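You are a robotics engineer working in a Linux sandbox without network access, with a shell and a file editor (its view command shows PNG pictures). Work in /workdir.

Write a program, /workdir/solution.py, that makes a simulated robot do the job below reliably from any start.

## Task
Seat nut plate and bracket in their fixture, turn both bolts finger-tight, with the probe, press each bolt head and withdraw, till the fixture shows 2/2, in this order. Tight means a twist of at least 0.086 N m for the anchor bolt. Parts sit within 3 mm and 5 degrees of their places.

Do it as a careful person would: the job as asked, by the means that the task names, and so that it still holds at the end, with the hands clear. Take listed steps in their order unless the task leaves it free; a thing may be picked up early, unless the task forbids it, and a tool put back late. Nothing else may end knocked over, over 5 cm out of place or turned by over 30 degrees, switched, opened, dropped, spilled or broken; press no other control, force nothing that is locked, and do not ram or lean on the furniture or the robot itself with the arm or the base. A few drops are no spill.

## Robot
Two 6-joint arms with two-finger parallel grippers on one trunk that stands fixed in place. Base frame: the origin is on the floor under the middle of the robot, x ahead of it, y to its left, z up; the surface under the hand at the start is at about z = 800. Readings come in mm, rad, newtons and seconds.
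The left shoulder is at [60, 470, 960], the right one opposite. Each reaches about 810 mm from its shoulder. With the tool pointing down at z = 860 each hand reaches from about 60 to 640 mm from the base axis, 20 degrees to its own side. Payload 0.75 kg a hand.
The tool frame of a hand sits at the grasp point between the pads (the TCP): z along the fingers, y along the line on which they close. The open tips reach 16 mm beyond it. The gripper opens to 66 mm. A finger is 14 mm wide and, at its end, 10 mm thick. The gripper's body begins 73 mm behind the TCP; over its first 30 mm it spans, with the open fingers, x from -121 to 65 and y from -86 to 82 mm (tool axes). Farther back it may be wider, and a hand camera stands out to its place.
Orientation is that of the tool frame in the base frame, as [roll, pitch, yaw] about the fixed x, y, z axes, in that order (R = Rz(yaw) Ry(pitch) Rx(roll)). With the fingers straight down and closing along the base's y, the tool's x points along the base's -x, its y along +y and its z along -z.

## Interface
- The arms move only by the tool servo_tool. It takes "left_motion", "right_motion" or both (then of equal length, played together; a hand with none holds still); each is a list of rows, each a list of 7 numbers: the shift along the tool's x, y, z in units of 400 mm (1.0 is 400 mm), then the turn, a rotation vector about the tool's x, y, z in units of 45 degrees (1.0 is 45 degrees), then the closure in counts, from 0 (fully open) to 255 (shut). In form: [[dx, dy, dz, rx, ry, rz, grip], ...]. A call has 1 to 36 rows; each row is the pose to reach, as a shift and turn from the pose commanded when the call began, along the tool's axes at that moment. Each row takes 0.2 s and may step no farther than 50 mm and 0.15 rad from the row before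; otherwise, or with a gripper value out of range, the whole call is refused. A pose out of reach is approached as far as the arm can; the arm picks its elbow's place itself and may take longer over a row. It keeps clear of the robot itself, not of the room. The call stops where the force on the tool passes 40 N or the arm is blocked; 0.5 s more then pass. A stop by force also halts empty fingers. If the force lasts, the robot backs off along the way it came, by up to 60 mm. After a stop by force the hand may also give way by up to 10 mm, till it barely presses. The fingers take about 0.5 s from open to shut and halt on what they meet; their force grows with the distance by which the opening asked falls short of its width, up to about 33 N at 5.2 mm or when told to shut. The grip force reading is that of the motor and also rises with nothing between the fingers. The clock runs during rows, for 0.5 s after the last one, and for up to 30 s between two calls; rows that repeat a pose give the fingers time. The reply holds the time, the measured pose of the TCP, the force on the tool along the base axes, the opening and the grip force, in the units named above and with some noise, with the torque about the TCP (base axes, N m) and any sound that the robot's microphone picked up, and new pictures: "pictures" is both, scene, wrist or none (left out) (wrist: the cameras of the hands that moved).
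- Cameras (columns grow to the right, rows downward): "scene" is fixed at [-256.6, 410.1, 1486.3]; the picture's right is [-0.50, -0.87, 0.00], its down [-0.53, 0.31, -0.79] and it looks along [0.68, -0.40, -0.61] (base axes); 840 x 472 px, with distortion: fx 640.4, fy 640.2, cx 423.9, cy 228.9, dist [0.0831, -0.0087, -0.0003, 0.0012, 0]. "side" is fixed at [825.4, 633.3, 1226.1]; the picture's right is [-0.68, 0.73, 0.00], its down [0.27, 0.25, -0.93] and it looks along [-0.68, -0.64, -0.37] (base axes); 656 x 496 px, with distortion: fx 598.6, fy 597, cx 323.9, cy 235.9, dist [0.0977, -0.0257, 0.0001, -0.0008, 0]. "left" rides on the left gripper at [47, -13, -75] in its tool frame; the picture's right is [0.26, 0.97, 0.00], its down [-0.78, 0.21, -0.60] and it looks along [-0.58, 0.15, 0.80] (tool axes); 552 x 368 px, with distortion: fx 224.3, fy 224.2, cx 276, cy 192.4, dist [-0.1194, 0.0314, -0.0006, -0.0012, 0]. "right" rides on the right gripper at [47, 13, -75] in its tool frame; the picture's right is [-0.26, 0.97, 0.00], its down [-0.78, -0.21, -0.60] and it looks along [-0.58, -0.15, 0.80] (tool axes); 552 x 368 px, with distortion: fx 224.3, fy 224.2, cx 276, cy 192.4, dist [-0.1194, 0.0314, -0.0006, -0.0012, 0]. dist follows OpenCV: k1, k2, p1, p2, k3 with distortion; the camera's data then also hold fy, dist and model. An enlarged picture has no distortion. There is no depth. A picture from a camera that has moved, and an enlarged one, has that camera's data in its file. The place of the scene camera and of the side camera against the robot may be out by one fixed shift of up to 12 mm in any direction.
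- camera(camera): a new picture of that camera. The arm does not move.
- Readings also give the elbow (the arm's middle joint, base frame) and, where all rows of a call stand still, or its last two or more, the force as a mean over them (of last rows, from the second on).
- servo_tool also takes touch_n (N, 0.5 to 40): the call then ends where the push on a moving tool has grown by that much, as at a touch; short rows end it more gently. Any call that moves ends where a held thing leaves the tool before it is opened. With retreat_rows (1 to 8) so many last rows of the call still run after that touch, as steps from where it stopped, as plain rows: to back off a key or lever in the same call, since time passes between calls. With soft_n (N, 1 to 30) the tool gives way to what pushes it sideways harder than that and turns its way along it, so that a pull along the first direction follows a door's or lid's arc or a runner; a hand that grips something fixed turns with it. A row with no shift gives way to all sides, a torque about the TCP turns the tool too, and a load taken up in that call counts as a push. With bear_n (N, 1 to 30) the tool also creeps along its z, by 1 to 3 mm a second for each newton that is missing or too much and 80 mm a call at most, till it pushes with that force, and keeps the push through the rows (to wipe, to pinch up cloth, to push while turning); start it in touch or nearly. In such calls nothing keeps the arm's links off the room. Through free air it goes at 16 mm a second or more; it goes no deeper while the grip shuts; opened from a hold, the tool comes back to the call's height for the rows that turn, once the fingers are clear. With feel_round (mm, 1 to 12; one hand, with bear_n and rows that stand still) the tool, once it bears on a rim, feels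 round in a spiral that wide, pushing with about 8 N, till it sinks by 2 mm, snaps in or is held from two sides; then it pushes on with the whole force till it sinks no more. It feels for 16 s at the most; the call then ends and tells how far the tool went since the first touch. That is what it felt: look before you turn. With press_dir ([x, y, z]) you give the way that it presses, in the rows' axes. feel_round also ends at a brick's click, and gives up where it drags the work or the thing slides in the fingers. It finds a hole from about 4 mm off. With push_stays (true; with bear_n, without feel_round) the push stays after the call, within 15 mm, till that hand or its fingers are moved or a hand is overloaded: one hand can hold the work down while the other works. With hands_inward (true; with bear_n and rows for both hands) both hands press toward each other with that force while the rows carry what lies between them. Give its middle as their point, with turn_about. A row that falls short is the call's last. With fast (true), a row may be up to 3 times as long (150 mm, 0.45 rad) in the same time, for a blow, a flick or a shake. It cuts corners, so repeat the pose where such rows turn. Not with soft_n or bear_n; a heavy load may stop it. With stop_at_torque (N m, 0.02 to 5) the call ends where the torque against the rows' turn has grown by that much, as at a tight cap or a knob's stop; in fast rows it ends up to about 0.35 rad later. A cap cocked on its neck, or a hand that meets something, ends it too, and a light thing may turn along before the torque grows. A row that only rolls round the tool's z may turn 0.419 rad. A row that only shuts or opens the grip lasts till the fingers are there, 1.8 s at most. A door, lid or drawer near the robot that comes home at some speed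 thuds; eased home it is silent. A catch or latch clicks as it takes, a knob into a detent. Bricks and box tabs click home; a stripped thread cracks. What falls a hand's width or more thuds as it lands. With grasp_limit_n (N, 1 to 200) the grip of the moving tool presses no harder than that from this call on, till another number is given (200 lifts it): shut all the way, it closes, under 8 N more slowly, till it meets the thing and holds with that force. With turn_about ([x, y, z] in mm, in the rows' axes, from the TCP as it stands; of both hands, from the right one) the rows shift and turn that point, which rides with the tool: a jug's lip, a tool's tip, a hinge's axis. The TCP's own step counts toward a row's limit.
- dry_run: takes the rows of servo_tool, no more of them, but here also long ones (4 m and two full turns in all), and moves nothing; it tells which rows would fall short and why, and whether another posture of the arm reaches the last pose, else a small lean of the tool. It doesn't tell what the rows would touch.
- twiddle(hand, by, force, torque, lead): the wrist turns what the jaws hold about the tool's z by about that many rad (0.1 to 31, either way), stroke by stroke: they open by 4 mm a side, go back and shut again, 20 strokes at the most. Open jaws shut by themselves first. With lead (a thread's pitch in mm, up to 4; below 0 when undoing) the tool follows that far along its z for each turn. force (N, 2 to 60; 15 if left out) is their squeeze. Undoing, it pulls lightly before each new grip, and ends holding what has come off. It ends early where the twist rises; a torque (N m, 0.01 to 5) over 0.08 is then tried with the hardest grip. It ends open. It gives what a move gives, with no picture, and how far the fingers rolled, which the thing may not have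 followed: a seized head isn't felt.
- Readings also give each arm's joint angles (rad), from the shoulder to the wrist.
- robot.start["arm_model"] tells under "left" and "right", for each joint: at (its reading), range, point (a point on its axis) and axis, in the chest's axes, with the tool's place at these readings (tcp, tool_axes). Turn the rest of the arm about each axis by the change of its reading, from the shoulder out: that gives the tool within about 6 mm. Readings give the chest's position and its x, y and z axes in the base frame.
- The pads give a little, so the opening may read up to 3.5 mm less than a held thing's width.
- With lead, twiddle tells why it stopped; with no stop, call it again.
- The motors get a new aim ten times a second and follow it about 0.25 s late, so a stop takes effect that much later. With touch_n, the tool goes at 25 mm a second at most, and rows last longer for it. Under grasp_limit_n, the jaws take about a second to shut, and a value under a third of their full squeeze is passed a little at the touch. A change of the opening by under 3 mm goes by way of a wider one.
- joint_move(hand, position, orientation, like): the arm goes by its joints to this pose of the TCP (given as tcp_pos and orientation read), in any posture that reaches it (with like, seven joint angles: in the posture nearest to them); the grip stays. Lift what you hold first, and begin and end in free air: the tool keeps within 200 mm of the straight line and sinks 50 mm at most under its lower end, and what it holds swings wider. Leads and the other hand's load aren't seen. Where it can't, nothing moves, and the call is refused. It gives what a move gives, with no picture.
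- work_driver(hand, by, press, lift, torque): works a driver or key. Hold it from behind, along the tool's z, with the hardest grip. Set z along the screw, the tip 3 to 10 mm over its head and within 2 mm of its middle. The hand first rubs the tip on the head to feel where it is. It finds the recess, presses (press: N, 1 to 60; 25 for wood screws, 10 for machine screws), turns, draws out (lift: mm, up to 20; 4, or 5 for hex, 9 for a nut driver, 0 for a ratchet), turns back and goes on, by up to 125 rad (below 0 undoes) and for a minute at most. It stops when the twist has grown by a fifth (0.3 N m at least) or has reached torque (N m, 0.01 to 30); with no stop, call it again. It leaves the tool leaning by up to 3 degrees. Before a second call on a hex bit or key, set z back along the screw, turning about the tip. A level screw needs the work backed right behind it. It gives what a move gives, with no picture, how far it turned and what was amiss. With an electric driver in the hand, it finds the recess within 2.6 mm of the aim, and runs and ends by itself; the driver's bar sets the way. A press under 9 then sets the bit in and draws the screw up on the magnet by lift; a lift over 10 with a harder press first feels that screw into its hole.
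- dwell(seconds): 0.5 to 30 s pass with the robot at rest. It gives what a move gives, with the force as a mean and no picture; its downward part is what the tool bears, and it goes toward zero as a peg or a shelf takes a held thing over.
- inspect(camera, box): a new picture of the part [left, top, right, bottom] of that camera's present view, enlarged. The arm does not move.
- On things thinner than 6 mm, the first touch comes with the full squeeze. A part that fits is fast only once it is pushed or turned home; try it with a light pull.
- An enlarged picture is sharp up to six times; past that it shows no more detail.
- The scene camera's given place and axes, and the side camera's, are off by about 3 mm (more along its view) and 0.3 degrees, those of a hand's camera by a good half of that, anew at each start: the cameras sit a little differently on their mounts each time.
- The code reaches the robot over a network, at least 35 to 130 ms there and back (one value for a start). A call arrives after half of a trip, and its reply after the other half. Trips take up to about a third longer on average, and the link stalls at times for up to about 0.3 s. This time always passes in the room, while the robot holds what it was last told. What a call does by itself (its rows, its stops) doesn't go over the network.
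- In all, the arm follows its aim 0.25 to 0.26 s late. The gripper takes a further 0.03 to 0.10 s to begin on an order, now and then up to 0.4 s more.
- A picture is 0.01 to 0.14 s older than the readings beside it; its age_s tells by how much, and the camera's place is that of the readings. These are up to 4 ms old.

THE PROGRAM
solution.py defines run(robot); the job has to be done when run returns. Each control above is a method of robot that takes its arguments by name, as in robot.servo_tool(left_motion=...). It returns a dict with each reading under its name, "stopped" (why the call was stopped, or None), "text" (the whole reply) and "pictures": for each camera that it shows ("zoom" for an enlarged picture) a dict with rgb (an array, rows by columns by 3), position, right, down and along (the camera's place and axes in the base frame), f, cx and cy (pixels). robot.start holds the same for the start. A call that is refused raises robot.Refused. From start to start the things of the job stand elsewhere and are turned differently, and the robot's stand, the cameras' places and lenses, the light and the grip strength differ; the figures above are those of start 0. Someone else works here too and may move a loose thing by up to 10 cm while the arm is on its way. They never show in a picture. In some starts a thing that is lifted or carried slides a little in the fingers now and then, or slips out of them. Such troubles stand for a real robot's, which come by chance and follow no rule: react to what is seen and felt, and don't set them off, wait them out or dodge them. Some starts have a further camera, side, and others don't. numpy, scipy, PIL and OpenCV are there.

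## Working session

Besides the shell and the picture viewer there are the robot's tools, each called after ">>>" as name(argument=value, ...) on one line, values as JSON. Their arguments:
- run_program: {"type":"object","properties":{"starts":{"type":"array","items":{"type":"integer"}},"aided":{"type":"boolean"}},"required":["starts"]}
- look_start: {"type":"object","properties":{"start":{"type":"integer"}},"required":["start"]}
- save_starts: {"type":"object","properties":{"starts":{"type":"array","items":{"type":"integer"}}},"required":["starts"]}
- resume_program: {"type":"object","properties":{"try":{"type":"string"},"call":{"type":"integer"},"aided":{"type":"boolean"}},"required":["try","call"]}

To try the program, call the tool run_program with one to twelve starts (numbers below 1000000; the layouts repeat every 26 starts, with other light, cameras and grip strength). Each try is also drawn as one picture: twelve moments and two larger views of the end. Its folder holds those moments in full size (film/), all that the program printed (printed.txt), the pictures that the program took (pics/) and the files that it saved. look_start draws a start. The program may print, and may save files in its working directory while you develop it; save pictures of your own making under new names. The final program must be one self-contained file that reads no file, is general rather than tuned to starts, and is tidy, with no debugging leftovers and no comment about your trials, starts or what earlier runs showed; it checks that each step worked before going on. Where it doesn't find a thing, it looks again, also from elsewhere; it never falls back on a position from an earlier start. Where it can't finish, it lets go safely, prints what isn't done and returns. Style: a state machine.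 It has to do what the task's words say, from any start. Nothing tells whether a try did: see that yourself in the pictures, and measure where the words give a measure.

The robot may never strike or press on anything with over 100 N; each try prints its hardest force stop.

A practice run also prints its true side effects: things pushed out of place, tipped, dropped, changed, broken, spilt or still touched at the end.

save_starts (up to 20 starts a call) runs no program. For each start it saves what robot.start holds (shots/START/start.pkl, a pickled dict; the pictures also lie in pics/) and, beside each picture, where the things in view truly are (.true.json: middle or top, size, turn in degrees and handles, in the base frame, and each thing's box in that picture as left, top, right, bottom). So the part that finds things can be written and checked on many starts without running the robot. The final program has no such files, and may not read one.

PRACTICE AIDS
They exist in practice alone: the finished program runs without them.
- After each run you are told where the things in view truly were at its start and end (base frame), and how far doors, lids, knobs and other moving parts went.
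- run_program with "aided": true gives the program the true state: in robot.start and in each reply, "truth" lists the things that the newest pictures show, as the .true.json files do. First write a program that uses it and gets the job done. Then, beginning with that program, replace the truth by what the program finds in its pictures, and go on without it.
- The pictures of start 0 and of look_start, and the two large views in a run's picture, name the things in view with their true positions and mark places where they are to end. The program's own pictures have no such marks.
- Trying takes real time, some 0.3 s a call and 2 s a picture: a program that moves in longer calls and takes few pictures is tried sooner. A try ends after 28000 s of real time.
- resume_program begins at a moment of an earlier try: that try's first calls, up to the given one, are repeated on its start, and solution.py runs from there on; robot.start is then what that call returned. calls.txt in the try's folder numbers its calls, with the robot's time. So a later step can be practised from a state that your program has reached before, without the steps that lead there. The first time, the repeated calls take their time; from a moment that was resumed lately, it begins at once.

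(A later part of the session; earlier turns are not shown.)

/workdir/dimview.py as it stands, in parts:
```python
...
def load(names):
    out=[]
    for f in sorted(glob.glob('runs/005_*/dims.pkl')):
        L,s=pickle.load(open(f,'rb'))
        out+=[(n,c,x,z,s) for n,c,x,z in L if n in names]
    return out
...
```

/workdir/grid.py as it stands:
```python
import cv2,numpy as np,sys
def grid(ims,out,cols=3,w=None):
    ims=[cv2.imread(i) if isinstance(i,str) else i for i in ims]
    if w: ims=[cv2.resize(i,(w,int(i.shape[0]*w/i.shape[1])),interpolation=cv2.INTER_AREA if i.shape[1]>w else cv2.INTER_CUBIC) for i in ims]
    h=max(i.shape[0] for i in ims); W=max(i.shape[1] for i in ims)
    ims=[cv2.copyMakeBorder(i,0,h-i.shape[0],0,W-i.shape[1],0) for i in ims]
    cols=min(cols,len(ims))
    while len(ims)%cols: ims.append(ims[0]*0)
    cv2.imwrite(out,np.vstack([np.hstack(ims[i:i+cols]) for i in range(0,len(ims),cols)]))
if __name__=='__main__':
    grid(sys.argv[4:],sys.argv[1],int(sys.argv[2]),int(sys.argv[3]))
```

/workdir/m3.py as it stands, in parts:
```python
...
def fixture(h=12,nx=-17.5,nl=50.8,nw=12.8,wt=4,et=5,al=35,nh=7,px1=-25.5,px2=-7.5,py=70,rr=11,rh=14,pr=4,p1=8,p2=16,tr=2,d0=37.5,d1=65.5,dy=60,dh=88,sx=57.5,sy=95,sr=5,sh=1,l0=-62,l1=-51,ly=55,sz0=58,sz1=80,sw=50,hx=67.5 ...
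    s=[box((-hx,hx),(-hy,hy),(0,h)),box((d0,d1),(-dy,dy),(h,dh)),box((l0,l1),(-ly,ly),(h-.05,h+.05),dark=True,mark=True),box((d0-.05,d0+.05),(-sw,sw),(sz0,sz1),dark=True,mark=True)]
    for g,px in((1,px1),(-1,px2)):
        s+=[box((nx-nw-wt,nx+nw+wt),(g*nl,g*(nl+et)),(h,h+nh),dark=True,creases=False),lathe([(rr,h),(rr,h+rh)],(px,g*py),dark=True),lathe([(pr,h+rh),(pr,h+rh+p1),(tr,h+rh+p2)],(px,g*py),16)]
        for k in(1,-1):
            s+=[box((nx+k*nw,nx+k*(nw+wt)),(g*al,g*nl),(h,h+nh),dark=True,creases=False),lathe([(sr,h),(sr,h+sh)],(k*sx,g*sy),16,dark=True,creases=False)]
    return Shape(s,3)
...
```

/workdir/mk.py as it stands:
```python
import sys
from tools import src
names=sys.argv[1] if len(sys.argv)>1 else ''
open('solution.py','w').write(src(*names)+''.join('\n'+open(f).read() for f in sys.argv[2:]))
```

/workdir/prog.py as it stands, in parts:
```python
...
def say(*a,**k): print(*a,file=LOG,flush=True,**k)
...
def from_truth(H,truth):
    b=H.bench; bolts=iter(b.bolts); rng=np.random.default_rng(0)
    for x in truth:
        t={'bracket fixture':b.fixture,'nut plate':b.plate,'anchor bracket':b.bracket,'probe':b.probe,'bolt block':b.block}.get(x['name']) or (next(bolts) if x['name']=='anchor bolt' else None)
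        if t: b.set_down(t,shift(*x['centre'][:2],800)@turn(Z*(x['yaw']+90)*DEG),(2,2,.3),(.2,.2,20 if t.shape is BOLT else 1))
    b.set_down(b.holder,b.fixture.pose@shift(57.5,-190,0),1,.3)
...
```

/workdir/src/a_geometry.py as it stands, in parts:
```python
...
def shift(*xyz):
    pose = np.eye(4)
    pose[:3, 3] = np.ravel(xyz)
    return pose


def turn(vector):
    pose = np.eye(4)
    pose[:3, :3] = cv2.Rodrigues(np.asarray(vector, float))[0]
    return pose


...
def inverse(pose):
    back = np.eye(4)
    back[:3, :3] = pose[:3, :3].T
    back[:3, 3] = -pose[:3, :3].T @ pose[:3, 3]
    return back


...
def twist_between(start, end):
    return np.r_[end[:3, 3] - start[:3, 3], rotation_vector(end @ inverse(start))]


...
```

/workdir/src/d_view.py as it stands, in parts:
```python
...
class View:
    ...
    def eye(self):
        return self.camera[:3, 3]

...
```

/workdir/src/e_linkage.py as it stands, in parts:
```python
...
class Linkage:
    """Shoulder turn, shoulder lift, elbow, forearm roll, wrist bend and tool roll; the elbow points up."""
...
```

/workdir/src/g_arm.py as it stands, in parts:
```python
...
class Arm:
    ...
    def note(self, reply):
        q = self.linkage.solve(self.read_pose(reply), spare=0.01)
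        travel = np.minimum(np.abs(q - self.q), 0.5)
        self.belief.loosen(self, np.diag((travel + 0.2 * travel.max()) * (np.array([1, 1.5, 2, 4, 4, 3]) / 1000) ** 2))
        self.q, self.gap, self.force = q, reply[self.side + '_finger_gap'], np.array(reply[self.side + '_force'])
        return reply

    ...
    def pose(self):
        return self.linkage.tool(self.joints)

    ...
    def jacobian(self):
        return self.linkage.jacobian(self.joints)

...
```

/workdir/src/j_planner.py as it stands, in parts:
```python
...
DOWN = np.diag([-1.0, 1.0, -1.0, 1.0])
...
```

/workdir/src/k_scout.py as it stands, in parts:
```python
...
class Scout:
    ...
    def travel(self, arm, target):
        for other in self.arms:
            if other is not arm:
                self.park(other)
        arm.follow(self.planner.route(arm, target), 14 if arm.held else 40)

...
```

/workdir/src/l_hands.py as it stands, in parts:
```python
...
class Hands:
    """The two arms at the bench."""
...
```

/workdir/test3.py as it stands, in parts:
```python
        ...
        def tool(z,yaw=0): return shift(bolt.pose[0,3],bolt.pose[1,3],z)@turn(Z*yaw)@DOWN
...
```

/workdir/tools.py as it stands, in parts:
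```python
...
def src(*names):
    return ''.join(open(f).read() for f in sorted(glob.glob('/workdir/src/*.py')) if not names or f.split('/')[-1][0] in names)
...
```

>>> run_program(starts=[11,14], aided=true)

```text
start 11: the program ran to its end; ended at 310 s after 308 calls; force stops 0; side effects: none; picture: runs/021_start11/film.png
truly, at the start (base frame, mm): nut plate middle [255.0, 17.0, 807.0], turned 107.0 degrees; anchor bracket middle [398.0, 307.0, 819.0], turned -83.0 degrees; anchor bolt middle [445.0, -277.0, 813.0], turned -70.0 degrees; anchor bolt middle [292.0, -317.0, 813.0], turned -22.0 degrees; probe middle [458.0, 94.0, 890.0], turned -78.0 degrees; bracket fixture middle [358.0, -10.0, 844.0], turned -90.0 degrees; bolt block middle [305.0, -200.0, 811.0], turned -90.0 degrees; left nest clamp middle [605.0, 231.0, 882.0], turned to 0.0 degrees (shut 0.0, open 100.0); alignment pin middle [545.0, 300.0, 827.0], turned -70.0 degrees; alignment pin middle [545.0, 335.0, 827.0], turned -90.0 degrees; right nest clamp middle [605.0, -251.0, 882.0], turned to 0.0 degrees (shut 0.0, open 100.0); flange bolt middle [545.0, 415.0, 826.0], turned -44.0 degrees; seat pan middle [629.0, -10.0, 843.0], turned -90.0 degrees; right bench drawer middle [390.0, -50.0, 677.0], slid to 0.0 (shut 0.0, open 330.0); flange bolt middle [580.0, 415.0, 826.0], turned 25.0 degrees; shop rag middle [373.0, -442.0, 801.0]
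truly, at the end (base frame, mm): nut plate middle [255.0, 17.0, 807.0], turned 107.0 degrees; anchor bracket middle [398.0, 307.0, 819.0], turned -83.0 degrees; anchor bolt middle [445.0, -277.0, 813.0], turned -70.0 degrees; anchor bolt middle [292.0, -317.0, 813.0], turned -22.0 degrees; probe middle [458.0, 94.0, 890.0], turned -78.0 degrees; bracket fixture middle [358.0, -10.0, 844.0], turned -90.0 degrees; bolt block middle [305.0, -200.0, 811.0], turned -90.0 degrees; seat pan middle [629.0, -10.0, 843.0], turned -90.0 degrees; flange bolt middle [545.0, 460.0, 826.0], turned -67.0 degrees; flange bolt middle [545.0, 505.0, 826.0], turned -90.0 degrees; right nest clamp middle [605.0, -251.0, 882.0], turned to 0.0 degrees (shut 0.0, open 100.0); flange bolt middle [545.0, 415.0, 826.0], turned -44.0 degrees; left nest clamp middle [605.0, 231.0, 882.0], turned to 0.0 degrees (shut 0.0, open 100.0); flange bolt middle [580.0, 460.0, 826.0], turned 2.0 degrees; flange bolt middle [580.0, 505.0, 826.0], turned -21.0 degrees; flange bolt middle [580.0, 415.0, 826.0], turned 25.0 degrees
truly, parts that move: left nest clamp turns from 0 (shut) to 100 (open) degrees: 0 at the start, 0 to 0 on the way, 0 at the end; right nest clamp turns from 0 (shut) to 100 (open) degrees: 0 at the start, 0 to 0 on the way, 0 at the end; right bench drawer slides from 0 (shut) to 330 (open) mm: 0 at the start, 0 to 0 on the way, 0 at the end

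start 14: the program ran to its end; ended at 145 s after 145 calls; force stops 0; side effects: none; picture: runs/021_start14/film.png
truly, at the start (base frame, mm): nut plate middle [308.0, 349.0, 807.0], turned -112.0 degrees; anchor bracket middle [417.0, 396.0, 819.0], turned 107.0 degrees; anchor bolt middle [253.0, 160.0, 813.0], turned 20.0 degrees; anchor bolt middle [452.0, 4.0, 813.0], turned -130.0 degrees; probe middle [465.0, 63.0, 890.0], turned -162.0 degrees; bracket fixture middle [358.0, 140.0, 844.0], turned -90.0 degrees; shop rag middle [373.0, -292.0, 801.0]; left nest clamp middle [605.0, 381.0, 882.0], turned to 0.0 degrees (shut 0.0, open 100.0); alignment pin middle [545.0, 450.0, 827.0], turned -70.0 degrees; battery charger plug middle [740.0, -380.0, 940.0], turned -90.0 degrees; alignment pin middle [545.0, 485.0, 827.0], turned -90.0 degrees; battery charger middle [660.0, -340.0, 823.0], turned -90.0 degrees; battery charger cord middle [710.0, -375.0, 828.0]; seat pan middle [629.0, 140.0, 843.0], turned -90.0 degrees; battery pack middle [700.0, -230.0, 826.0], turned -90.0 degrees
truly, at the end (base frame, mm): nut plate middle [308.0, 349.0, 807.0], turned -112.0 degrees; anchor bracket middle [417.0, 396.0, 819.0], turned 107.0 degrees; anchor bolt middle [253.0, 160.0, 813.0], turned 20.0 degrees; anchor bolt middle [452.0, 4.0, 813.0], turned -130.0 degrees; probe middle [465.0, 63.0, 890.0], turned -162.0 degrees; bracket fixture middle [358.0, 140.0, 844.0], turned -90.0 degrees; bolt block middle [305.0, -50.0, 811.0], turned -90.0 degrees; right bench drawer middle [390.0, 100.0, 677.0], slid to 0.0 (shut 0.0, open 330.0); seat pan middle [629.0, 140.0, 843.0], turned -90.0 degrees; shop rag middle [373.0, -292.0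, 801.0]; right nest clamp middle [605.0, -101.0, 882.0], turned to 0.0 degrees (shut 0.0, open 100.0); left nest clamp middle [605.0, 381.0, 882.0], turned to 0.0 degrees (shut 0.0, open 100.0); alignment pin middle [545.0, 450.0, 827.0], turned -70.0 degrees; alignment pin middle [545.0, 485.0, 827.0], turned -90.0 degrees
truly, parts that move: left nest clamp turns from 0 (shut) to 100 (open) degrees: 0 at the start, 0 to 0 on the way, 0 at the end; right bench drawer slides from 0 (shut) to 330 (open) mm: 0 at the start, 0 to 0 on the way, 0 at the end; right nest clamp turns from 0 (shut) to 100 (open) degrees: 0 at the start, 0 to 0 on the way, 0 at the end
```

```bash
cd /workdir && grep -n 'ARM\|settle' runs/021_start11/log.txt | cut -c1-170; python - <<'EOF'
import pickle,numpy as np
np.set_printoptions(linewidth=200,suppress=True,precision=1)
D=pickle.load(open('runs/021_start11/data.pkl','rb'))
n=0
for d in D:
    if d['tag']=='settle' and d['side']=='right':
        n+=1
        if n<34: print('daim',(d['aims'][-1]-d['aim0'])*1000,'dq',(d['q']-d['q0'])*1000,'lead',(d['aims'][-1]-d['q'])*1000)
EOF
```

```text
3:ARM left 36.083302131477694 [-1.06  0.79  0.88 -0.    1.49 -2.63]
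7:    5 settle 3 [ 0.4   1.11  9.19 -0.69 -0.49  0.01] -> [ 0.16 -0.3   1.2  -0.17  0.32  0.01] z 909.3 F [ 15.8 -26.    2.1]
16:    13 settle 8 [-2.31 -0.17  1.37 -0.17  0.32  0.01] -> [0.73 0.77 0.77 0.63 0.09 0.01] z 909.9 F [ 13.1 -23.5   1.2]
21:    17 settle 4 [1.88 0.28 0.65 0.63 0.09 0.01] -> [-0.24  0.29 -0.35  0.69  0.78 -0.11] z 910.9 F [ 2.7 -3.8 -4.2]
30:    25 settle 8 [ 1.01 -0.54 -0.08  0.69  0.78 -0.11] -> [ 0.37 -0.21 -1.28  0.86  1.01  0.06] z 912.1 F [  7.3 -13.4   0.1]
39:    33 settle 8 [-1.18 -0.49 -2.83  0.86  1.01  0.06] -> [-0.96 -0.02  0.38  0.12  0.32  0.3 ] z 908.9 F [-1.2 -0.4  3.2]
44:    37 settle 4 [1.04 0.28 0.66 0.12 0.32 0.3 ] -> [-0.33 -0.06  0.36 -0.11  0.72  0.01] z 909.2 F [-2.2  4.  -0.6]
53:    45 settle 8 [-2.4  -0.51  0.81 -0.11  0.72  0.01] -> [ 0.05 -0.16  4.61 -0.97 -0.72  0.01] z 905.4 F [-6.3 11.2  0.8]
59:    50 settle 5 [ 0.81  2.17  6.11 -0.97 -0.72  0.01] -> [-0.11 -0.1  -0.29 -0.23  0.55  0.13] z 911.8 F [ 1.5 -3.2 -4.8]
68:    58 settle 8 [-3.76 -4.87 -2.06 -0.23  0.55  0.13] -> [-0.23  0.43  2.73  1.49 -0.21  0.01] z 907.0 F [-3.9  7.9  1.7]
77:    66 settle 8 [ 3.2   3.58  3.32  1.49 -0.21  0.01] -> [ 0.35  0.92  0.03 -0.    0.09 -0.1 ] z 910.3 F [-12.8  22.5  -3.5]
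80:ARM right 52.82731511266195 [ 1.06  0.69  1.04 -0.01  1.42  2.62]
89:    166 settle 8 [ 7.75 -2.65  3.76  0.8   0.21 -0.3 ] -> [-1.01 -1.37  0.16  0.69  0.03 -0.07] z 909.3 F [2.8 6.4 3.6]
98:    174 settle 8 [-2.44 -0.34 -0.55  0.69  0.03 -0.07] -> [ 0.42  0.4  -0.35  0.92 -0.89 -0.  ] z 909.1 F [-11.9 -21.1  -2.4]
107:    182 settle 8 [-1.04  1.43 -1.68  0.92 -0.89 -0.  ] -> [-0.37 -0.16 -0.17 -0.17 -0.72  0.1 ] z 907.6 F [14.2 23.4  1.6]
109:    183 settle 1 [-0.55 -0.99  1.79 -0.17 -0.72  0.1 ] -> [-0.07 -0.01 -0.71 -0.29 -0.61  0.1 ] z 910.1 F [12.  21.3  0.4]
111:    184 settle 1 [ 1.41 -0.7  -0.65 -0.29 -0.61  0.1 ] -> [ 0.26  0.13 -0.35 -0.11 -0.32 -0.3 ] z 909.8 F [13.  24.4  1. ]
120:    192 settle 8 [-0.79  2.07 -0.13 -0.11 -0.32 -0.3 ] -> [-0.6  -0.17 -0.93 -0.92 -0.26 -0.01] z 910.6 F [ 0.6  1.3 -3.8]
126:    197 settle 5 [ 1.62 -2.62  1.33 -0.92 -0.26 -0.01] -> [ 0.34  0.17 -0.97 -0.4   0.21  0.22] z 912.9 F [ 4.9  9.  -1.8]
135:    205 settle 8 [-3.22  1.29 -2.35 -0.4   0.21  0.22] -> [-1.47 -2.01 -1.26 -1.55 -0.09 -0.13] z 911.8 F [ 8.6 14.   0.4]
141:    210 settle 5 [ 2.9  -0.43 -2.41 -1.55 -0.09 -0.13] -> [-0.07  0.28 -0.41  0.23 -0.26 -0.01] z 909.8 F [-13.1 -21.7  -3.8]
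150:    218 settle 8 [-1.21 -1.38 -0.99  0.23 -0.26 -0.01] -> [-0.18 -0.01  0.81  1.2  -1.01 -0.17] z 908.0 F [-1.2 -2.7  1.2]
daim [-15.4   0.  -11.4   0.   14.3 -12.3] dq [ -8.4   5.5 -17.7  -2.   13.3  -8.2] lead [-4.7  8.2 -3.6 -0.7  0.3  0.3]
daim [-4.3  0.   0.   0.   0.   0. ] dq [-4.9  2.5 -2.8  0.4  1.7  2. ] lead [-4.   5.7 -0.8 -1.1 -1.4 -1.7]
daim [ 0.   0.   0.  -7.1  0.   0. ] dq [-2.1  0.8 -2.  -3.8  3.7 -2.7] lead [-1.9  4.9  1.2 -4.3 -5.1  1. ]
daim [ 0.   0.  -7.7  9.4  0.  -1.9] dq [-0.8  0.7 -8.8  2.6  3.7 -0.2] lead [-1.1  4.2  2.2  2.5 -8.8 -0.7]
daim [ 0.   0.   0.   4.8 15.4 -2.2] dq [ 0.1  0.4 -0.7  0.2  3.9  0. ] lead [-1.2  3.8  2.9  7.1  2.7 -3. ]
daim [ 0.   0.   0.   3.9  1.5 -1.8] dq [-0.1  0.2  0.4  8.1  9.9  1. ] lead [-1.1  3.6  2.5  2.9 -5.6 -5.8]
daim [  0.    0.    0.   -6.8 -10.6  -2.6] dq [ 0.2  1.6 -1.6 -0.3 -5.9 -8.8] lead [ -1.3   2.    4.1  -3.6 -10.3   0.4]
daim [ 0.   0.   0.  -2.3  0.   7.2] dq [-0.8  0.1 -0.2 -1.7 -9.   3.4] lead [-0.5  2.   4.3 -4.1 -1.3  4.3]
daim [ 0.   0.   0.  16.7  4.9  0. ] dq [ 0.1 -0.4  4.7  9.6 -2.3  1.8] lead [-0.5  2.3 -0.4  3.   5.8  2.4]
daim [ 0.   0.   0.   0.   1.5 -5.2] dq [0.1 1.  1.3 0.7 0.4 1. ] lead [-0.6  1.4 -1.7  2.2  6.9 -3.7]
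daim [ 0.   0.   0.   0.   0.  -2.1] dq [-0.7  0.6 -0.7  1.7  1.1 -1. ] lead [ 0.1  0.8 -1.   0.5  5.8 -4.9]
daim [ 0.   0.   0.   0.   0.  -2.4] dq [ 0.1 -1.4  3.2 -0.5 -3.1 -9.9] lead [ 0.   2.2 -4.3  1.   8.9  2.6]
daim [0.  0.  0.  0.  0.  8.3] dq [-0.1  0.6 -1.   0.8  3.2  4.8] lead [ 0.1  1.6 -3.2  0.2  5.7  6.1]
daim [ 0.   0.   0.  -5.3  0.   1.8] dq [-0.5  0.6 -1.4 -2.8  3.7  6.9] lead [ 0.6  1.  -1.9 -2.2  2.   1. ]
daim [ 0.   0.  -0.8  7.8  0.  -7.1] dq [ 0.1 -1.2 -0.9  1.   6.1 -5. ] lead [ 0.5  2.2 -1.8  4.6 -4.1 -1.1]
daim [ 0.   0.   0.   0.  -6.9  0. ] dq [ 0.2  2.  -7.7  1.5  3.1  0. ] lead [  0.3   0.2   5.9   3.1 -14.1  -1.2]
daim [ 0.  17.5  0.   8.8 -1.4  0. ] dq [ -0.1   5.9   0.4  11.  -15.    0.2] lead [ 0.4 11.9  5.5  0.9 -0.6 -1.3]
daim [ 0.   0.   0.  -6.5 10.6  0. ] dq [-0.3  6.6  1.1 -8.3 14.2 -0.8] lead [ 0.7  5.2  4.4  2.7 -4.2 -0.5]
daim [  0.  -47.6   0.    8.   -8.    0. ] dq [  0.1 -12.5   1.5   6.6 -11.9   0.9] lead [  0.6 -29.8   2.9   4.1  -0.4  -1.4]
daim [ 0.   0.   0.   0.   7.9 -1.4] dq [ 0.1 -0.9  0.2 -0.   0.6  0.1] lead [  0.6 -29.    2.7   4.1   6.9  -2.9]
daim [ 0.   0.   0.   0.   3.7 -1.3] dq [-0.6 -0.1 -1.6  5.6 17.8 -1. ] lead [  1.2 -28.9   4.3  -1.5  -7.2  -3.2]
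daim [  0.    0.    0.   -2.7 -11.8   0. ] dq [  0.3   1.8  -3.6  -2.6 -13.6  -4.7] lead [  0.9 -30.7   7.8  -1.7  -5.4   1.5]
daim [  0.  -10.4  26.2  -2.4 -21.2   4. ] dq [ -0.2  -3.6  15.6   1.1 -13.7  -0.6] lead [  1.1 -37.5  18.4  -5.2 -12.9   6.2]
daim [ 0.  -2.   0.6 -2.5  0.   2.7] dq [  0.7  -8.4  11.3  -6.2 -10.2   6.5] lead [  0.5 -31.1   7.7  -1.4  -2.7   2.4]
daim [ 0.  -7.9  8.2  0.   0.  -5.6] dq [ 0.1 -8.9  7.5 -0.7 -1.4  0.2] lead [  0.3 -30.1   8.4  -0.7  -1.3  -3.4]
daim [ 0.  0.  0. -9.  0.  0.] dq [-0.4 -0.3  1.5 -5.9 -1.1 -6.5] lead [  0.7 -29.8   6.9  -3.8  -0.2   3.1]
daim [  0.    0.    0.   14.8 -17.5   3.9] dq [-0.3 -0.8  0.2 11.6 -9.   4.8] lead [  1.  -29.    6.6  -0.6  -8.8   2.2]
daim [ 0.   0.   0.  -5.6  7.7  0. ] dq [ 0.8  0.5 -0.9 -8.2  0.3  2.1] lead [  0.3 -29.5   7.5   2.   -1.4   0.1]
daim [ 0.   0.   0.   5.6  2.5 -5.2] dq [-0.9 -1.7  3.5  8.2 -1.7 -2.2] lead [  1.2 -27.7   4.   -0.6   2.8  -2.9]
daim [ 0.   0.   0.  -4.4  0.   0. ] dq [-0.  -1.   1.7  0.  -0.8 -0. ] lead [  1.2 -26.8   2.3  -5.    3.6  -2.8]
daim [ 0.   0.   0.  -1.6  0.   0. ] dq [ 0.4  0.1  0.2 -6.4  0.8 -5.5] lead [  0.8 -26.8   2.1  -0.2   2.8   2.7]
daim [0.  0.  0.  5.4 0.  4.4] dq [-0.2 -0.1  0.6  7.1  1.3  3.6] lead [  1.  -26.7   1.5  -1.9   1.5   3.5]
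daim [  0.    0.    0.   -5.5 -11.7   0. ] dq [ 0.4 -1.3  0.9 -5.9 -5.5  1.3] lead [  0.6 -25.4   0.6  -1.5  -4.8   2.2]
```

```bash
cd /workdir && cat > an1.py <<'EOF'
import pickle,numpy as np
from tools import src
exec(src(*'abcdef'))
np.set_printoptions(linewidth=200,suppress=True,precision=2)
st=pickle.load(open('shots/11/start.pkl','rb'))
for run,side in (('021_start11','right'),('021_start11','left'),('021_start14','left')):
    D=[d for d in pickle.load(open(f'runs/{run}/data.pkl','rb')) if d['side']==side and d['tag']=='raw']
    L=Linkage(st,side); J=L.jacobian(D[0]['q'])
    da=np.array([d['aims'][-1]-d['aim0'] for d in D])*1e3; dq=np.array([d['q']-d['q0'] for d in D])*1e3; lead=np.array([d['aims'][-1]-d['q'] for d in D])*1e3
    print(run,side,D[0]['q'])
    for j in range(6):
        for s in (1,-1):
            m=(dq[:,j]*s>3)&(da[:,j]*s>0)
            A=np.c_[np.ones(m.sum()),da[m]]
            if m.sum()>9:
                c=np.linalg.lstsq(A,lead[m,j],rcond=None)[0]
                print(j,s,m.sum(),'lead %.1f sd %.1f'%(lead[m,j].mean(),lead[m,j].std()),'reg',c,'res %.1f'%((lead[m,j]-A@c).std()*np.sqrt(m.sum()/(m.sum()-7))))
        m=da[:,j]==0; print('   still: dq sd %.1f'%dq[m,j].std(),'range of lead',lead[:,j].min(),lead[:,j].max())
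EOF
python an1.py
```

```text
021_start11 right [1.04 0.72 1.   0.   1.44 2.61]
0 1 10 lead 3.4 sd 1.5 reg [ 1.02  0.33  0.05  0.01  0.28 -0.06  1.44] res 1.3
   still: dq sd 0.6 range of lead -3.571435063526529 6.076724087363594
   still: dq sd 1.8 range of lead -40.31812535899826 9.341884640042597
2 1 12 lead 9.0 sd 5.5 reg [ 7.83 -0.95  0.2   0.2  -0.19 -0.02 -0.27] res 5.9
2 -1 10 lead -3.0 sd 4.3 reg [-2.93  0.65 -0.16  0.02  0.05 -0.35  0.44] res 5.1
   still: dq sd 2.9 range of lead -9.818752977134526 19.594272206242547
   still: dq sd 1.5 range of lead -8.14466786676789 6.050051509212099
4 1 10 lead -2.4 sd 3.7 reg [-6.27  0.53  0.12  0.11 -0.32  0.58  0.09] res 2.5
   still: dq sd 3.3 range of lead -10.621639244873027 8.171230917213723
5 -1 10 lead 0.4 sd 2.8 reg [ 6.6   0.91 -0.08 -0.92 -0.06 -0.58  0.61] res 3.4
   still: dq sd 2.3 range of lead -6.244416248294193 6.815365104519522
021_start11 left [-1.06  0.77  0.88  0.    1.49 -2.64]
   still: dq sd 0.7 range of lead -2.5557957766082495 5.125443516168948
   still: dq sd 2.1 range of lead -43.928416479084184 15.065956928450808
2 1 10 lead 9.2 sd 5.2 reg [ 3.71 -0.18  0.2   0.41  1.02 -0.27 -0.32] res 2.6
   still: dq sd 3.2 range of lead -13.865291352924691 18.24986274177931
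3 1 11 lead -1.9 sd 2.7 reg [-4.84  0.06 -0.01  0.22  0.27  0.18 -0.01] res 3.3
   still: dq sd 1.7 range of lead -7.53171260283853 2.9106693740421647
4 1 12 lead 0.5 sd 2.7 reg [ 1.96  2.81  0.01 -0.02 -0.18 -0.13  0.15] res 3.2
4 -1 11 lead -6.2 sd 5.3 reg [ 2.79 -0.09  0.36  0.18 -0.58  0.99 -0.08] res 3.1
   still: dq sd 4.1 range of lead -16.849856596571566 6.130264625920923
   still: dq sd 2.1 range of lead -5.626223007061171 6.72772463469018
021_start14 left [-0.89  0.31  1.67  0.01  1.16 -2.47]
   still: dq sd 0.7 range of lead -4.830901265802767 4.695136749560458
   still: dq sd 0.8 range of lead -33.94564085339591 12.563353854487037
2 1 11 lead 7.4 sd 2.9 reg [ 7.52 -0.75 -0.06  0.04 -0.06 -0.18 -0.54] res 4.0
2 -1 10 lead -5.1 sd 2.8 reg [-4.75 -0.7  -0.15  0.02  0.1  -0.15 -0.14] res 2.1
   still: dq sd 1.5 range of lead -11.526157698171113 13.974637617921504
3 1 10 lead -5.2 sd 2.5 reg [-6.89 -0.66  0.09  0.08  0.29 -0.03  0.04] res 1.8
3 -1 10 lead -9.2 sd 2.7 reg [-6.74 -0.15  0.06  0.08  0.29  0.13  0.09] res 1.3
   still: dq sd 1.7 range of lead -14.589325974109634 -0.5038934806048225
4 1 11 lead 1.9 sd 2.4 reg [-1.77 -0.02  0.1  -0.06 -0.07  0.27 -0.15] res 1.1
   still: dq sd 2.7 range of lead -10.08330172491001 6.473310825179324
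5 1 10 lead 4.2 sd 2.8 reg [ 6.91  2.84  0.24 -0.23  0.05 -0.29  0.05] res 3.2
   still: dq sd 2.1 range of lead -6.917082285937681 10.637221571099253
```

```bash
cd /workdir && cat > test5.py <<'EOF'
VERBOSE=False
def test(robot):
    H=Hands(robot); b=H.bench; from_truth(H,robot.start['truth']); rng=np.random.default_rng(1)
    a=H.arms[1]
    T=b.fixture.pose@shift(-30,0,110)@turn(-Z*np.pi/2)@DOWN
    H.travel(a,T); base=a.aim.copy(); q0=a.q.copy(); P0=a.pose
    def rep(tag,r):
        a.note(r); say(tag,'q',((a.q-q0)*1e3).round(1),'read',((np.delete(r['right_joint angles'],2)-q0)*1e3).round(0),'pos',(a.pose[:3,3]-P0[:3,3]).round(1),'t',r['t'])
    def go(tag,aim,n=2,**k):
        back=inverse(a.linkage.tool(a.aim))
        row=np.r_[twist_between(np.eye(4),back@a.linkage.tool(aim))/np.repeat([400,np.pi/4],3),0].tolist()
        rep(tag,robot.servo_tool(right_motion=[row]*n,**k)); a.aim=aim
    for k in range(4): rep('dwell',robot.dwell(seconds=1))
    for k in range(8): rep('zero',robot.servo_tool(right_motion=[[0,0,0,0,0,0,0]]*2))
    for k in range(4): rep('zero10',robot.servo_tool(right_motion=[[0,0,0,0,0,0,0]]*10))
    for k in range(8): go('tiny',base+np.eye(6)[5]*1e-4*(k%2))
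    for k in range(8): go('j5',base+np.eye(6)[5]*.03*(k%2))
    for k in range(8): go('j5x8',base+np.eye(6)[5]*.03*(k%2),8)
    for k in range(8): go('j4',base+np.eye(6)[4]*.02*(k%2))
    for k in range(8):
        P=a.linkage.tool(base+np.eye(6)[4]*.02*(k%2))
        rep('jm',robot.joint_move(hand='right',position=P[:3,3].tolist(),orientation=Rotation.from_matrix(P[:3,:3]).as_euler('xyz').tolist()))
EOF
python mk.py abcdefghijl prog.py test5.py
```

```text
(no output)
```

>>> run_program(starts=[11], aided=true)

```text
start 11: the program ran to its end; ended at 78 s after 58 calls; force stops 0; side effects: none; picture: runs/022_start11/film.png
truly, at the start (base frame, mm): nut plate middle [255.0, 17.0, 807.0], turned 107.0 degrees; anchor bracket middle [398.0, 307.0, 819.0], turned -83.0 degrees; anchor bolt middle [445.0, -277.0, 813.0], turned -70.0 degrees; anchor bolt middle [292.0, -317.0, 813.0], turned -22.0 degrees; probe middle [458.0, 94.0, 890.0], turned -78.0 degrees; bracket fixture middle [358.0, -10.0, 844.0], turned -90.0 degrees; bolt block middle [305.0, -200.0, 811.0], turned -90.0 degrees; left nest clamp middle [605.0, 231.0, 882.0], turned to 0.0 degrees (shut 0.0, open 100.0); alignment pin middle [545.0, 300.0, 827.0], turned -70.0 degrees; alignment pin middle [545.0, 335.0, 827.0], turned -90.0 degrees; right nest clamp middle [605.0, -251.0, 882.0], turned to 0.0 degrees (shut 0.0, open 100.0); flange bolt middle [545.0, 415.0, 826.0], turned -44.0 degrees; seat pan middle [629.0, -10.0, 843.0], turned -90.0 degrees; right bench drawer middle [390.0, -50.0, 677.0], slid to 0.0 (shut 0.0, open 330.0); flange bolt middle [580.0, 415.0, 826.0], turned 25.0 degrees; shop rag middle [373.0, -442.0, 801.0]
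truly, at the end (base frame, mm): nut plate middle [255.0, 17.0, 807.0], turned 107.0 degrees; anchor bracket middle [398.0, 307.0, 819.0], turned -83.0 degrees; anchor bolt middle [445.0, -277.0, 813.0], turned -70.0 degrees; anchor bolt middle [292.0, -317.0, 813.0], turned -22.0 degrees; probe middle [458.0, 94.0, 890.0], turned -78.0 degrees; bracket fixture middle [358.0, -10.0, 844.0], turned -90.0 degrees; bolt block middle [305.0, -200.0, 811.0], turned -90.0 degrees; seat pan middle [629.0, -10.0, 843.0], turned -90.0 degrees; right nest clamp middle [605.0, -251.0, 882.0], turned to 0.0 degrees (shut 0.0, open 100.0); flange bolt middle [545.0, 460.0, 826.0], turned -67.0 degrees; flange bolt middle [545.0, 505.0, 826.0], turned -90.0 degrees; flange bolt middle [545.0, 415.0, 826.0], turned -44.0 degrees; left nest clamp middle [605.0, 231.0, 882.0], turned to 0.0 degrees (shut 0.0, open 100.0); flange bolt middle [580.0, 460.0, 826.0], turned 2.0 degrees; flange bolt middle [580.0, 505.0, 826.0], turned -21.0 degrees; alignment pin middle [545.0, 300.0, 827.0], turned -70.0 degrees
truly, parts that move: left nest clamp turns from 0 (shut) to 100 (open) degrees: 0 at the start, 0 to 0 on the way, 0 at the end; right nest clamp turns from 0 (shut) to 100 (open) degrees: 0 at the start, 0 to 0 on the way, 0 at the end; right bench drawer slides from 0 (shut) to 330 (open) mm: 0 at the start, 0 to 0 on the way, 0 at the end
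```

```bash
cd /workdir && cut -c1-150 runs/022_start11/log.txt
```

```text
dwell q [ -0.9   5.9 -10.    1.8   5.1   2.8] read [  0.   6. -10.   1.   4.   1.] pos [ 0.7  0.9 -0.2] t 8.3
dwell q [ -1.8   6.9 -12.4   1.8   6.6   2. ] read [ -2.   7. -11.   2.   4.   1.] pos [1.2 0.9 0. ] t 9.8
dwell q [ -1.5   6.1 -11.    1.1   3.2   2.3] read [ -2.   7. -11.   2.   4.   1.] pos [1.4 1.2 0. ] t 11.4
dwell q [ -1.8   6.9 -12.5   1.1   3.9   2.1] read [ -2.   7. -13.   2.   4.   1.] pos [1.6 1.3 0. ] t 13.0
zero q [ -1.9   7.1 -12.9   1.1   4.    2.9] read [ -2.   7. -13.   2.   4.   1.] pos [1.7 1.3 0. ] t 13.9
zero q [ -2.1   7.3 -13.3   1.1   4.2   2.7] read [ -2.   7. -15.   2.   4.   1.] pos [1.8 1.3 0. ] t 14.9
zero q [ -2.2   7.9 -14.3   1.1   4.7   2.7] read [ -2.   9. -15.   2.   4.   1.] pos [1.9 1.4 0. ] t 15.8
zero q [ -2.2   7.9 -14.3   1.1   4.7   2.7] read [ -2.   9. -15.   2.   4.   1.] pos [1.9 1.4 0. ] t 16.8
zero q [ -2.5   8.9 -16.4   1.1   5.8   2.3] read [ -2.   9. -15.   2.   4.   1.] pos [2.2 1.5 0.1] t 17.7
zero q [ -2.5   8.9 -16.4   1.1   5.8   2.3] read [ -4.   9. -15.   2.   4.   1.] pos [2.2 1.5 0.1] t 18.7
zero q [ -3.3  10.1 -18.2   2.8   7.4   1.2] read [ -4.   9. -15.   2.   4.   1.] pos [2.3 1.5 0. ] t 19.6
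zero q [ -3.5  10.3 -18.6   2.8   7.6   1. ] read [ -4.   9. -16.   2.   4.   1.] pos [2.4 1.5 0. ] t 20.8
zero10 q [ -3.7  10.7 -18.6   2.8   7.2   0.9] read [ -4.  11. -16.   2.   4.   1.] pos [ 2.5  1.5 -0.2] t 23.4
zero10 q [ -3.7  10.8 -18.2   2.8   6.7   0.9] read [ -4.  11. -16.   2.   6.   1.] pos [ 2.5  1.5 -0.4] t 25.9
zero10 q [ -3.4  10.2 -16.1   2.8   5.2   1.1] read [ -4.  11. -16.   2.   6.   1.] pos [ 2.3  1.4 -0.7] t 28.5
zero10 q [ -3.1  11.8 -18.4   1.8   7.6   3.6] read [ -4.  11. -16.   2.   6.   1.] pos [ 2.3  1.4 -0.9] t 31.0
tiny q [ -3.2  11.5 -17.5   1.8   7.    3.5] read [ -4.  13. -16.   2.   6.   1.] pos [ 2.3  1.3 -1. ] t 32.0
tiny q [ -3.3  11.8 -17.7   1.8   6.9   3.4] read [ -4.  13. -16.   2.   6.   1.] pos [ 2.4  1.3 -1.1] t 33.0
tiny q [ -3.3  11.8 -17.7   1.8   6.9   3.4] read [ -4.  13. -16.   2.   6.   1.] pos [ 2.4  1.3 -1.1] t 33.9
tiny q [ -3.3  11.9 -17.5   1.8   6.6   3.4] read [ -4.  13. -16.   2.   6.   1.] pos [ 2.4  1.3 -1.2] t 34.9
tiny q [ -3.4  12.5 -18.6   1.8   7.1   3.3] read [ -4.  13. -16.   2.   6.   1.] pos [ 2.5  1.4 -1.2] t 35.8
tiny q [ -3.7  13.  -19.1   2.7   7.7   2.9] read [ -4.  13. -16.   2.   6.   1.] pos [ 2.5  1.4 -1.3] t 36.8
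tiny q [ -3.7  13.  -19.1   2.7   7.7   2.9] read [ -4.  13. -18.   2.   6.   1.] pos [ 2.5  1.4 -1.3] t 37.7
tiny q [ -3.7  13.  -19.1   2.7   7.7   2.9] read [ -4.  13. -18.   2.   6.   1.] pos [ 2.5  1.4 -1.3] t 38.7
j5 q [ -3.6  13.4 -19.8   2.7   8.    3. ] read [ -4.  13. -18.   2.   6.   1.] pos [ 2.5  1.5 -1.3] t 39.7
j5 q [ -3.2  14.  -19.9   2.9   1.7  29.3] read [ -4.  13. -18.   2.  -1.  29.] pos [ 2.9  2.7 -1.6] t 40.6
j5 q [ -3.5  13.  -15.4   2.7  -1.8  10.1] read [ -4.  14. -15.   2.  -3.  10.] pos [ 2.9  2.3 -2.4] t 41.6
j5 q [ -3.6  13.2 -15.4   0.2  -1.2  36.3] read [ -4.  14. -15.   1.  -3.  36.] pos [ 3.3  1.9 -2.5] t 42.5
j5 q [ -3.5  14.1 -17.    1.2   1.3  12.3] read [ -4.  14. -15.   1.  -1.  12.] pos [ 3.   1.9 -2.5] t 43.5
j5 q [ -3.7  13.7 -16.3   3.2   2.   34.8] read [ -4.  14. -15.   2.   1.  34.] pos [ 2.6  1.8 -2.5] t 44.5
j5 q [ -3.7  13.3 -15.6   0.2   2.4  14.3] read [ -4.  14. -15.   1.   1.  13.] pos [ 3.   1.3 -2.5] t 45.4
j5 q [ -3.5  13.6 -15.9  -0.3  -0.3  38.5] read [ -4.  14. -16.  -1.  -1.  38.] pos [ 3.3  1.8 -2.6] t 46.4
j5x8 q [ -3.9  13.6 -15.8   2.    3.3  13.8] read [ -4.  14. -16.   1.   3.  13.] pos [ 2.7  1.3 -2.6] t 48.5
j5x8 q [ -3.4  13.3 -13.9   2.4  -2.8  33.2] read [ -4.  14. -15.   2.  -1.  33.] pos [ 2.8  2.1 -3. ] t 50.7
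j5x8 q [ -2.7  14.3 -15.8  -1.6   0.5  13.6] read [ -4.  14. -15.  -1.  -1.  13.] pos [ 3.   1.7 -3. ] t 52.9
j5x8 q [ -2.5  14.8 -15.6  -1.3   0.   37.6] read [ -4.  14. -15.   1.  -1.  36.] pos [ 2.9  1.8 -3.3] t 55.0
j5x8 q [ -2.5  15.3 -16.5  -0.1   5.7  13.5] read [ -4.  14. -16.   1.   4.  12.] pos [ 2.2  1.1 -3.3] t 57.2
j5x8 q [ -2.9  15.3 -16.2   0.6   1.   39. ] read [ -4.  16. -16.   1.   1.  40.] pos [ 2.7  1.8 -3.4] t 59.3
j5x8 q [ -2.5  15.6 -15.7   0.2   0.2  15.5] read [ -2.  16. -15.   1.  -1.  15.] pos [ 2.6  1.9 -3.7] t 61.5
j5x8 q [ -2.2  15.8 -15.1   0.5  -0.6  37.7] read [ -2.  16. -15.   1.  -3.  38.] pos [ 2.4  2.  -4. ] t 63.7
j4 q [ -2.4  15.1 -14.1   1.2   5.4  13.4] read [ -2.  16. -15.   1.   4.  12.] pos [ 1.7  0.8 -3.9] t 64.6
j4 q [ -2.8  15.  -14.4   1.9  20.1   6.1] read [ -2.  16. -15.   1.  20.   5.] pos [ 0.3 -1.7 -3.7] t 65.6
j4 q [ -2.   15.6 -15.1   0.1  -0.5   7. ] read [ -2.  16. -15.   1.  -1.   5.] pos [ 2.4  2.  -3.9] t 66.5
j4 q [ -2.   16.6 -16.8   0.6  21.4   7.1] read [ -2.  16. -15.   2.  18.   5.] pos [ 0.3 -1.4 -3.8] t 67.5
j4 q [ -2.7  15.6 -14.7   1.8   0.1   6. ] read [ -2.  16. -15.   1.  -1.   7.] pos [ 2.3  1.8 -4. ] t 68.5
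j4 q [ -2.1  15.2 -14.3   0.9  21.6   6.9] read [ -2.  16. -15.   2.  22.   5.] pos [-0.  -1.9 -3.8] t 69.4
j4 q [ -2.   16.1 -13.7   0.8   0.3   6.9] read [ -2.  16. -13.   2.  -1.   5.] pos [ 2.   1.6 -4.6] t 70.4
j4 q [ -2.   16.8 -11.9   1.    9.6   6.9] read [ -2.  16. -10.   2.   8.   5.] pos [ 0.8 -0.4 -5.4] t 71.3
jm q [-1.8 16.  -6.2  0.7 -4.8  7.1] read [-2. 16. -6.  2. -6.  5.] pos [ 1.5  0.9 -6.7] t 72.1
jm q [-2.5 20.9 -8.2  2.6 18.8  6.5] read [-2. 20. -6.  2. 17.  5.] pos [-0.8 -3.  -8.6] t 72.9
jm q [-1.8 21.8 -6.6 -0.1  9.   7.4] read [-2. 21. -6.  1.  8.  5.] pos [ 0.1 -1.8 -9.6] t 73.7
jm q [-2.  23.1 -8.5  0.6 12.4  7.2] read [-2. 23. -6.  1. 10.  5.] pos [-0.1 -2.  -9.7] t 74.4
jm q [-1.8 23.2 -7.2  2.5  3.9  7. ] read [-2. 23. -6.  4.  3.  5.] pos [  0.2  -0.6 -10.2] t 75.2
jm q [-2.  24.  -8.7  3.  17.6  6.9] read [-2. 23. -6.  4. 13.  5.] pos [ -1.   -2.7 -10.1] t 76.0
jm q [-2.5 23.3 -6.6  1.6  8.5  6.6] read [-2. 23. -6.  2.  8.  5.] pos [  0.1  -1.8 -10.4] t 76.8
jm q [-2.4 22.4 -2.2  2.4  7.7  6.5] read [-2. 23. -3.  2.  8.  5.] pos [ -0.5  -2.5 -11.2] t 77.5
```

```bash
cd /workdir && cat > test5.py <<'EOF'
VERBOSE=False
def test(robot):
    H=Hands(robot); b=H.bench; from_truth(H,robot.start['truth']); rng=np.random.default_rng(1)
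    a=H.arms[1]
    T=b.fixture.pose@shift(-30,0,110)@turn(-Z*np.pi/2)@DOWN
    H.travel(a,T); base=a.aim.copy()
    for k in range(4): a.note(robot.dwell(seconds=30)); say('lead',(base-a.q)*1e3)
    q0=a.q.copy(); P0=a.pose
    def go(aim,n=1,hold=1,**k):
        back=inverse(a.linkage.tool(a.aim))
        rows=[np.r_[twist_between(np.eye(4),back@a.linkage.tool(a.aim+(aim-a.aim)*i/n))/np.repeat([400,np.pi/4],3),0].tolist() for i in range(1,n+1)]
        a.note(robot.servo_tool(right_motion=rows+rows[-1:]*hold,**k)); a.aim=aim
        return (a.q-q0)*1e3
    for j,amp,n in ((5,.03,1),(5,.03,6),(5,.03,30),(5,.005,1),(5,.002,1),(4,.02,1),(4,.02,5),(4,.02,20),(0,.008,1),(0,.008,16),(2,.03,1),(2,.03,15)):
        R=np.array([go(base+np.eye(6)[j]*amp*(k%2),n) for k in range(1,17)])
        say('j',j,amp,n,'up',R[0::2].mean(0).round(1),'down',R[1::2].mean(0).round(1),'sd',np.sqrt((R[0::2].var(0,ddof=1)+R[1::2].var(0,ddof=1))/2).round(1))
        say('      j4',R[:,4].round(0).astype(int),'j2',R[:,2].round(0).astype(int))
EOF
python mk.py abcdefghijl prog.py test5.py
```

```text
(no output)
```

>>> run_program(starts=[11], aided=true)

```text
start 11: the program ran to its end; ended at 590 s after 198 calls; force stops 0; side effects: none; picture: runs/023_start11/film.png
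truly, at the start (base frame, mm): nut plate middle [255.0, 17.0, 807.0], turned 107.0 degrees; anchor bracket middle [398.0, 307.0, 819.0], turned -83.0 degrees; anchor bolt middle [445.0, -277.0, 813.0], turned -70.0 degrees; anchor bolt middle [292.0, -317.0, 813.0], turned -22.0 degrees; probe middle [458.0, 94.0, 890.0], turned -78.0 degrees; bracket fixture middle [358.0, -10.0, 844.0], turned -90.0 degrees; bolt block middle [305.0, -200.0, 811.0], turned -90.0 degrees; left nest clamp middle [605.0, 231.0, 882.0], turned to 0.0 degrees (shut 0.0, open 100.0); alignment pin middle [545.0, 300.0, 827.0], turned -70.0 degrees; alignment pin middle [545.0, 335.0, 827.0], turned -90.0 degrees; right nest clamp middle [605.0, -251.0, 882.0], turned to 0.0 degrees (shut 0.0, open 100.0); flange bolt middle [545.0, 415.0, 826.0], turned -44.0 degrees; seat pan middle [629.0, -10.0, 843.0], turned -90.0 degrees; right bench drawer middle [390.0, -50.0, 677.0], slid to 0.0 (shut 0.0, open 330.0); flange bolt middle [580.0, 415.0, 826.0], turned 25.0 degrees; shop rag middle [373.0, -442.0, 801.0]
truly, at the end (base frame, mm): nut plate middle [255.0, 17.0, 807.0], turned 107.0 degrees; anchor bracket middle [398.0, 307.0, 819.0], turned -83.0 degrees; anchor bolt middle [445.0, -277.0, 813.0], turned -70.0 degrees; anchor bolt middle [292.0, -317.0, 813.0], turned -22.0 degrees; probe middle [458.0, 94.0, 890.0], turned -78.0 degrees; bracket fixture middle [358.0, -10.0, 844.0], turned -90.0 degrees; bolt block middle [305.0, -200.0, 811.0], turned -90.0 degrees; seat pan middle [629.0, -10.0, 843.0], turned -90.0 degrees; right nest clamp middle [605.0, -251.0, 882.0], turned to 0.0 degrees (shut 0.0, open 100.0); flange bolt middle [545.0, 460.0, 826.0], turned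 -67.0 degrees; flange bolt middle [545.0, 505.0, 826.0], turned -90.0 degrees; flange bolt middle [545.0, 415.0, 826.0], turned -44.0 degrees; left nest clamp middle [605.0, 231.0, 882.0], turned to 0.0 degrees (shut 0.0, open 100.0); flange bolt middle [580.0, 460.0, 826.0], turned 2.0 degrees; alignment pin middle [545.0, 300.0, 827.0], turned -70.0 degrees; flange bolt middle [580.0, 505.0, 826.0], turned -21.0 degrees
truly, parts that move: left nest clamp turns from 0 (shut) to 100 (open) degrees: 0 at the start, 0 to 0 on the way, 0 at the end; right nest clamp turns from 0 (shut) to 100 (open) degrees: 0 at the start, 0 to 0 on the way, 0 at the end; right bench drawer slides from 0 (shut) to 330 (open) mm: 0 at the start, 0 to 0 on the way, 0 at the end
```

```bash
cd /workdir && cut -c1-170 runs/023_start11/log.txt
```

```text
lead [ 1.49 -2.82 10.85 -0.17 -9.34  3.47]
lead [ 1.56 -5.15  6.93 -1.26 -7.19  3.67]
lead [ 1.39 -6.43  6.86 -0.79 -6.72  1.41]
lead [ 1.52 -7.93  8.21 -1.16 -7.94  1.59]
j 5 0.03 1 up [ 0.7 -1.5  5.1 -2.3 -7.6 30.3] down [ 0.7 -0.8  4.2 -2.1 -7.   7.5] sd [0.4 0.9 3.6 1.2 3.6 2.3]
      j4 [ -1  -4  -7  -5  -6  -4  -6  -3  -7  -8 -10 -13 -12  -9 -11 -10] j2 [ 1  2  5  2  4  1  2 -1  4  5  7  9 10  7 10  9]
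j 5 0.03 6 up [ 1.7 -2.1  6.3 -2.8 -6.7 28.5] down [ 1.8 -1.9  6.  -2.2 -7.3  6.2] sd [0.4 0.7 1.9 1.5 2.5 3.4]
      j4 [ -8  -5  -4  -4  -4  -6  -7 -10  -8  -8  -9  -6  -8 -13  -7  -6] j2 [ 7  6  5  3  3  5  5  6  7  6  7  8 10  8  7  6]
j 5 0.03 30 up [ 1.5 -2.7  6.6 -1.8 -7.2 28.4] down [ 1.6 -2.4  6.1 -1.6 -7.2  6.5] sd [0.5 1.  3.8 1.5 5.1 2.8]
      j4 [ -6  -4  -9 -10 -12 -12 -10 -15 -11 -13  -2   3  -3  -6  -5  -1] j2 [ 5  1  6  8  7 11 10 12  9 10  4  0  3  4  8  2]
j 5 0.005 1 up [ 0.8 -1.5  0.6 -1.2 -2.8  4.5] down [ 0.7 -1.5  0.7 -1.3 -3.   3.9] sd [0.2 0.4 1.2 0.7 1.  1.4]
      j4 [-2 -1 -4 -4 -3 -3 -3 -3 -2 -2 -2 -3 -3 -4 -4 -5] j2 [ 2  0  2  2  1  1  0  0 -1 -1 -1  0  1  1  1  3]
j 5 0.002 1 up [ 0.4 -1.5  3.7  0.1 -4.7  4.8] down [ 0.3 -1.4  3.6  0.3 -4.5  5. ] sd [0.2 0.3 1.  0.5 0.6 0.6]
      j4 [-4 -4 -5 -5 -5 -5 -5 -5 -5 -4 -4 -4 -4 -4 -5 -5] j2 [3 3 4 5 5 5 5 4 4 3 3 3 3 3 3 3]
j 4 0.02 1 up [ 1.2 -1.4  5.5 -1.4 10.3  3.4] down [ 1.3 -0.7  4.4 -1.9 -0.5  3.6] sd [0.3 0.7 1.8 0.9 3.9 0.9]
      j4 [15 -2 10  2  3 -1 15  0  2  0 14  0 13 -3  9  0] j2 [3 3 2 3 6 5 5 6 8 4 5 6 6 5 9 3]
j 4 0.02 5 up [ 1.2 -1.   7.  -2.1  6.7  4.6] down [ 1.2 -1.1  6.9 -2.8 -2.6  4.8] sd [0.3 0.9 1.9 0.9 4.1 0.8]
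      j4 [ 9  0  7 -3  5  4  6 -7 14 -3  4 -9  4 -5  5  3] j2 [ 6  8  3  6  9  7  6  8  5  5  7  9 10  8 10  5]
j 4 0.02 20 up [ 1.4 -0.2  7.8 -1.5  7.5  3. ] down [ 1.3 -0.5  7.3 -2.  -6.8  2.5] sd [0.4 0.5 1.3 1.3 3.5 2.1]
      j4 [  6  -3   5  -3   6  -6   8 -13  12  -5  13  -9   8 -11   3  -4] j2 [7 5 7 8 9 6 7 9 9 7 7 9 7 7 9 6]
j 0 0.008 1 up [ 7.   1.1  5.9 -2.8 -8.6  3.3] down [  4.6   0.5   7.7  -3.  -10.5   1.2] sd [1.1 0.8 3.9 0.8 4.3 1.1]
      j4 [  1  -4  -3  -7  -9  -9 -11 -10 -10 -13 -12 -12 -12 -12 -12 -16] j2 [-1  3  2  4  6  6  6  4  5 11  9 10 10  9 10 14]
j 0 0.008 16 up [  6.5  -1.5  13.6  -3.5 -14.3   3.1] down [  4.3  -2.1  14.7  -3.5 -14.8   0.9] sd [0.8 0.8 1.6 0.1 1.4 0.8]
      j4 [-16 -17 -16 -16 -15 -16 -15 -14 -13 -13 -13 -13 -12 -14 -14 -16] j2 [14 17 16 16 14 14 13 12 13 12 12 14 12 15 14 17]
j 2 0.03 1 up [  0.3  -3.1  41.4  -1.8 -16.   -0.2] down [ -0.3  -3.7  25.8  -1.5 -14.9  -0.7] sd [0.8 0.7 6.6 0.8 4.2 1.4]
      j4 [-17 -16 -17 -16 -19 -19 -20 -20 -18 -10 -13  -7  -9 -12 -15 -17] j2 [44 32 39 28 45 38 49 32 42 21 38 14 34 19 40 22]
j 2 0.03 15 up [  0.9  -3.1  40.9  -1.  -16.4   1.6] down [  1.2  -4.   20.3  -2.8 -12.9   2.6] sd [0.4 1.1 2.7 1.  3.1 2.2]
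      j4 [-19 -10 -16 -17 -13  -8 -17 -12 -15 -13 -17 -10 -17 -20 -17 -13] j2 [43 16 40 20 44 15 41 21 39 24 40 19 40 24 41 22]
```

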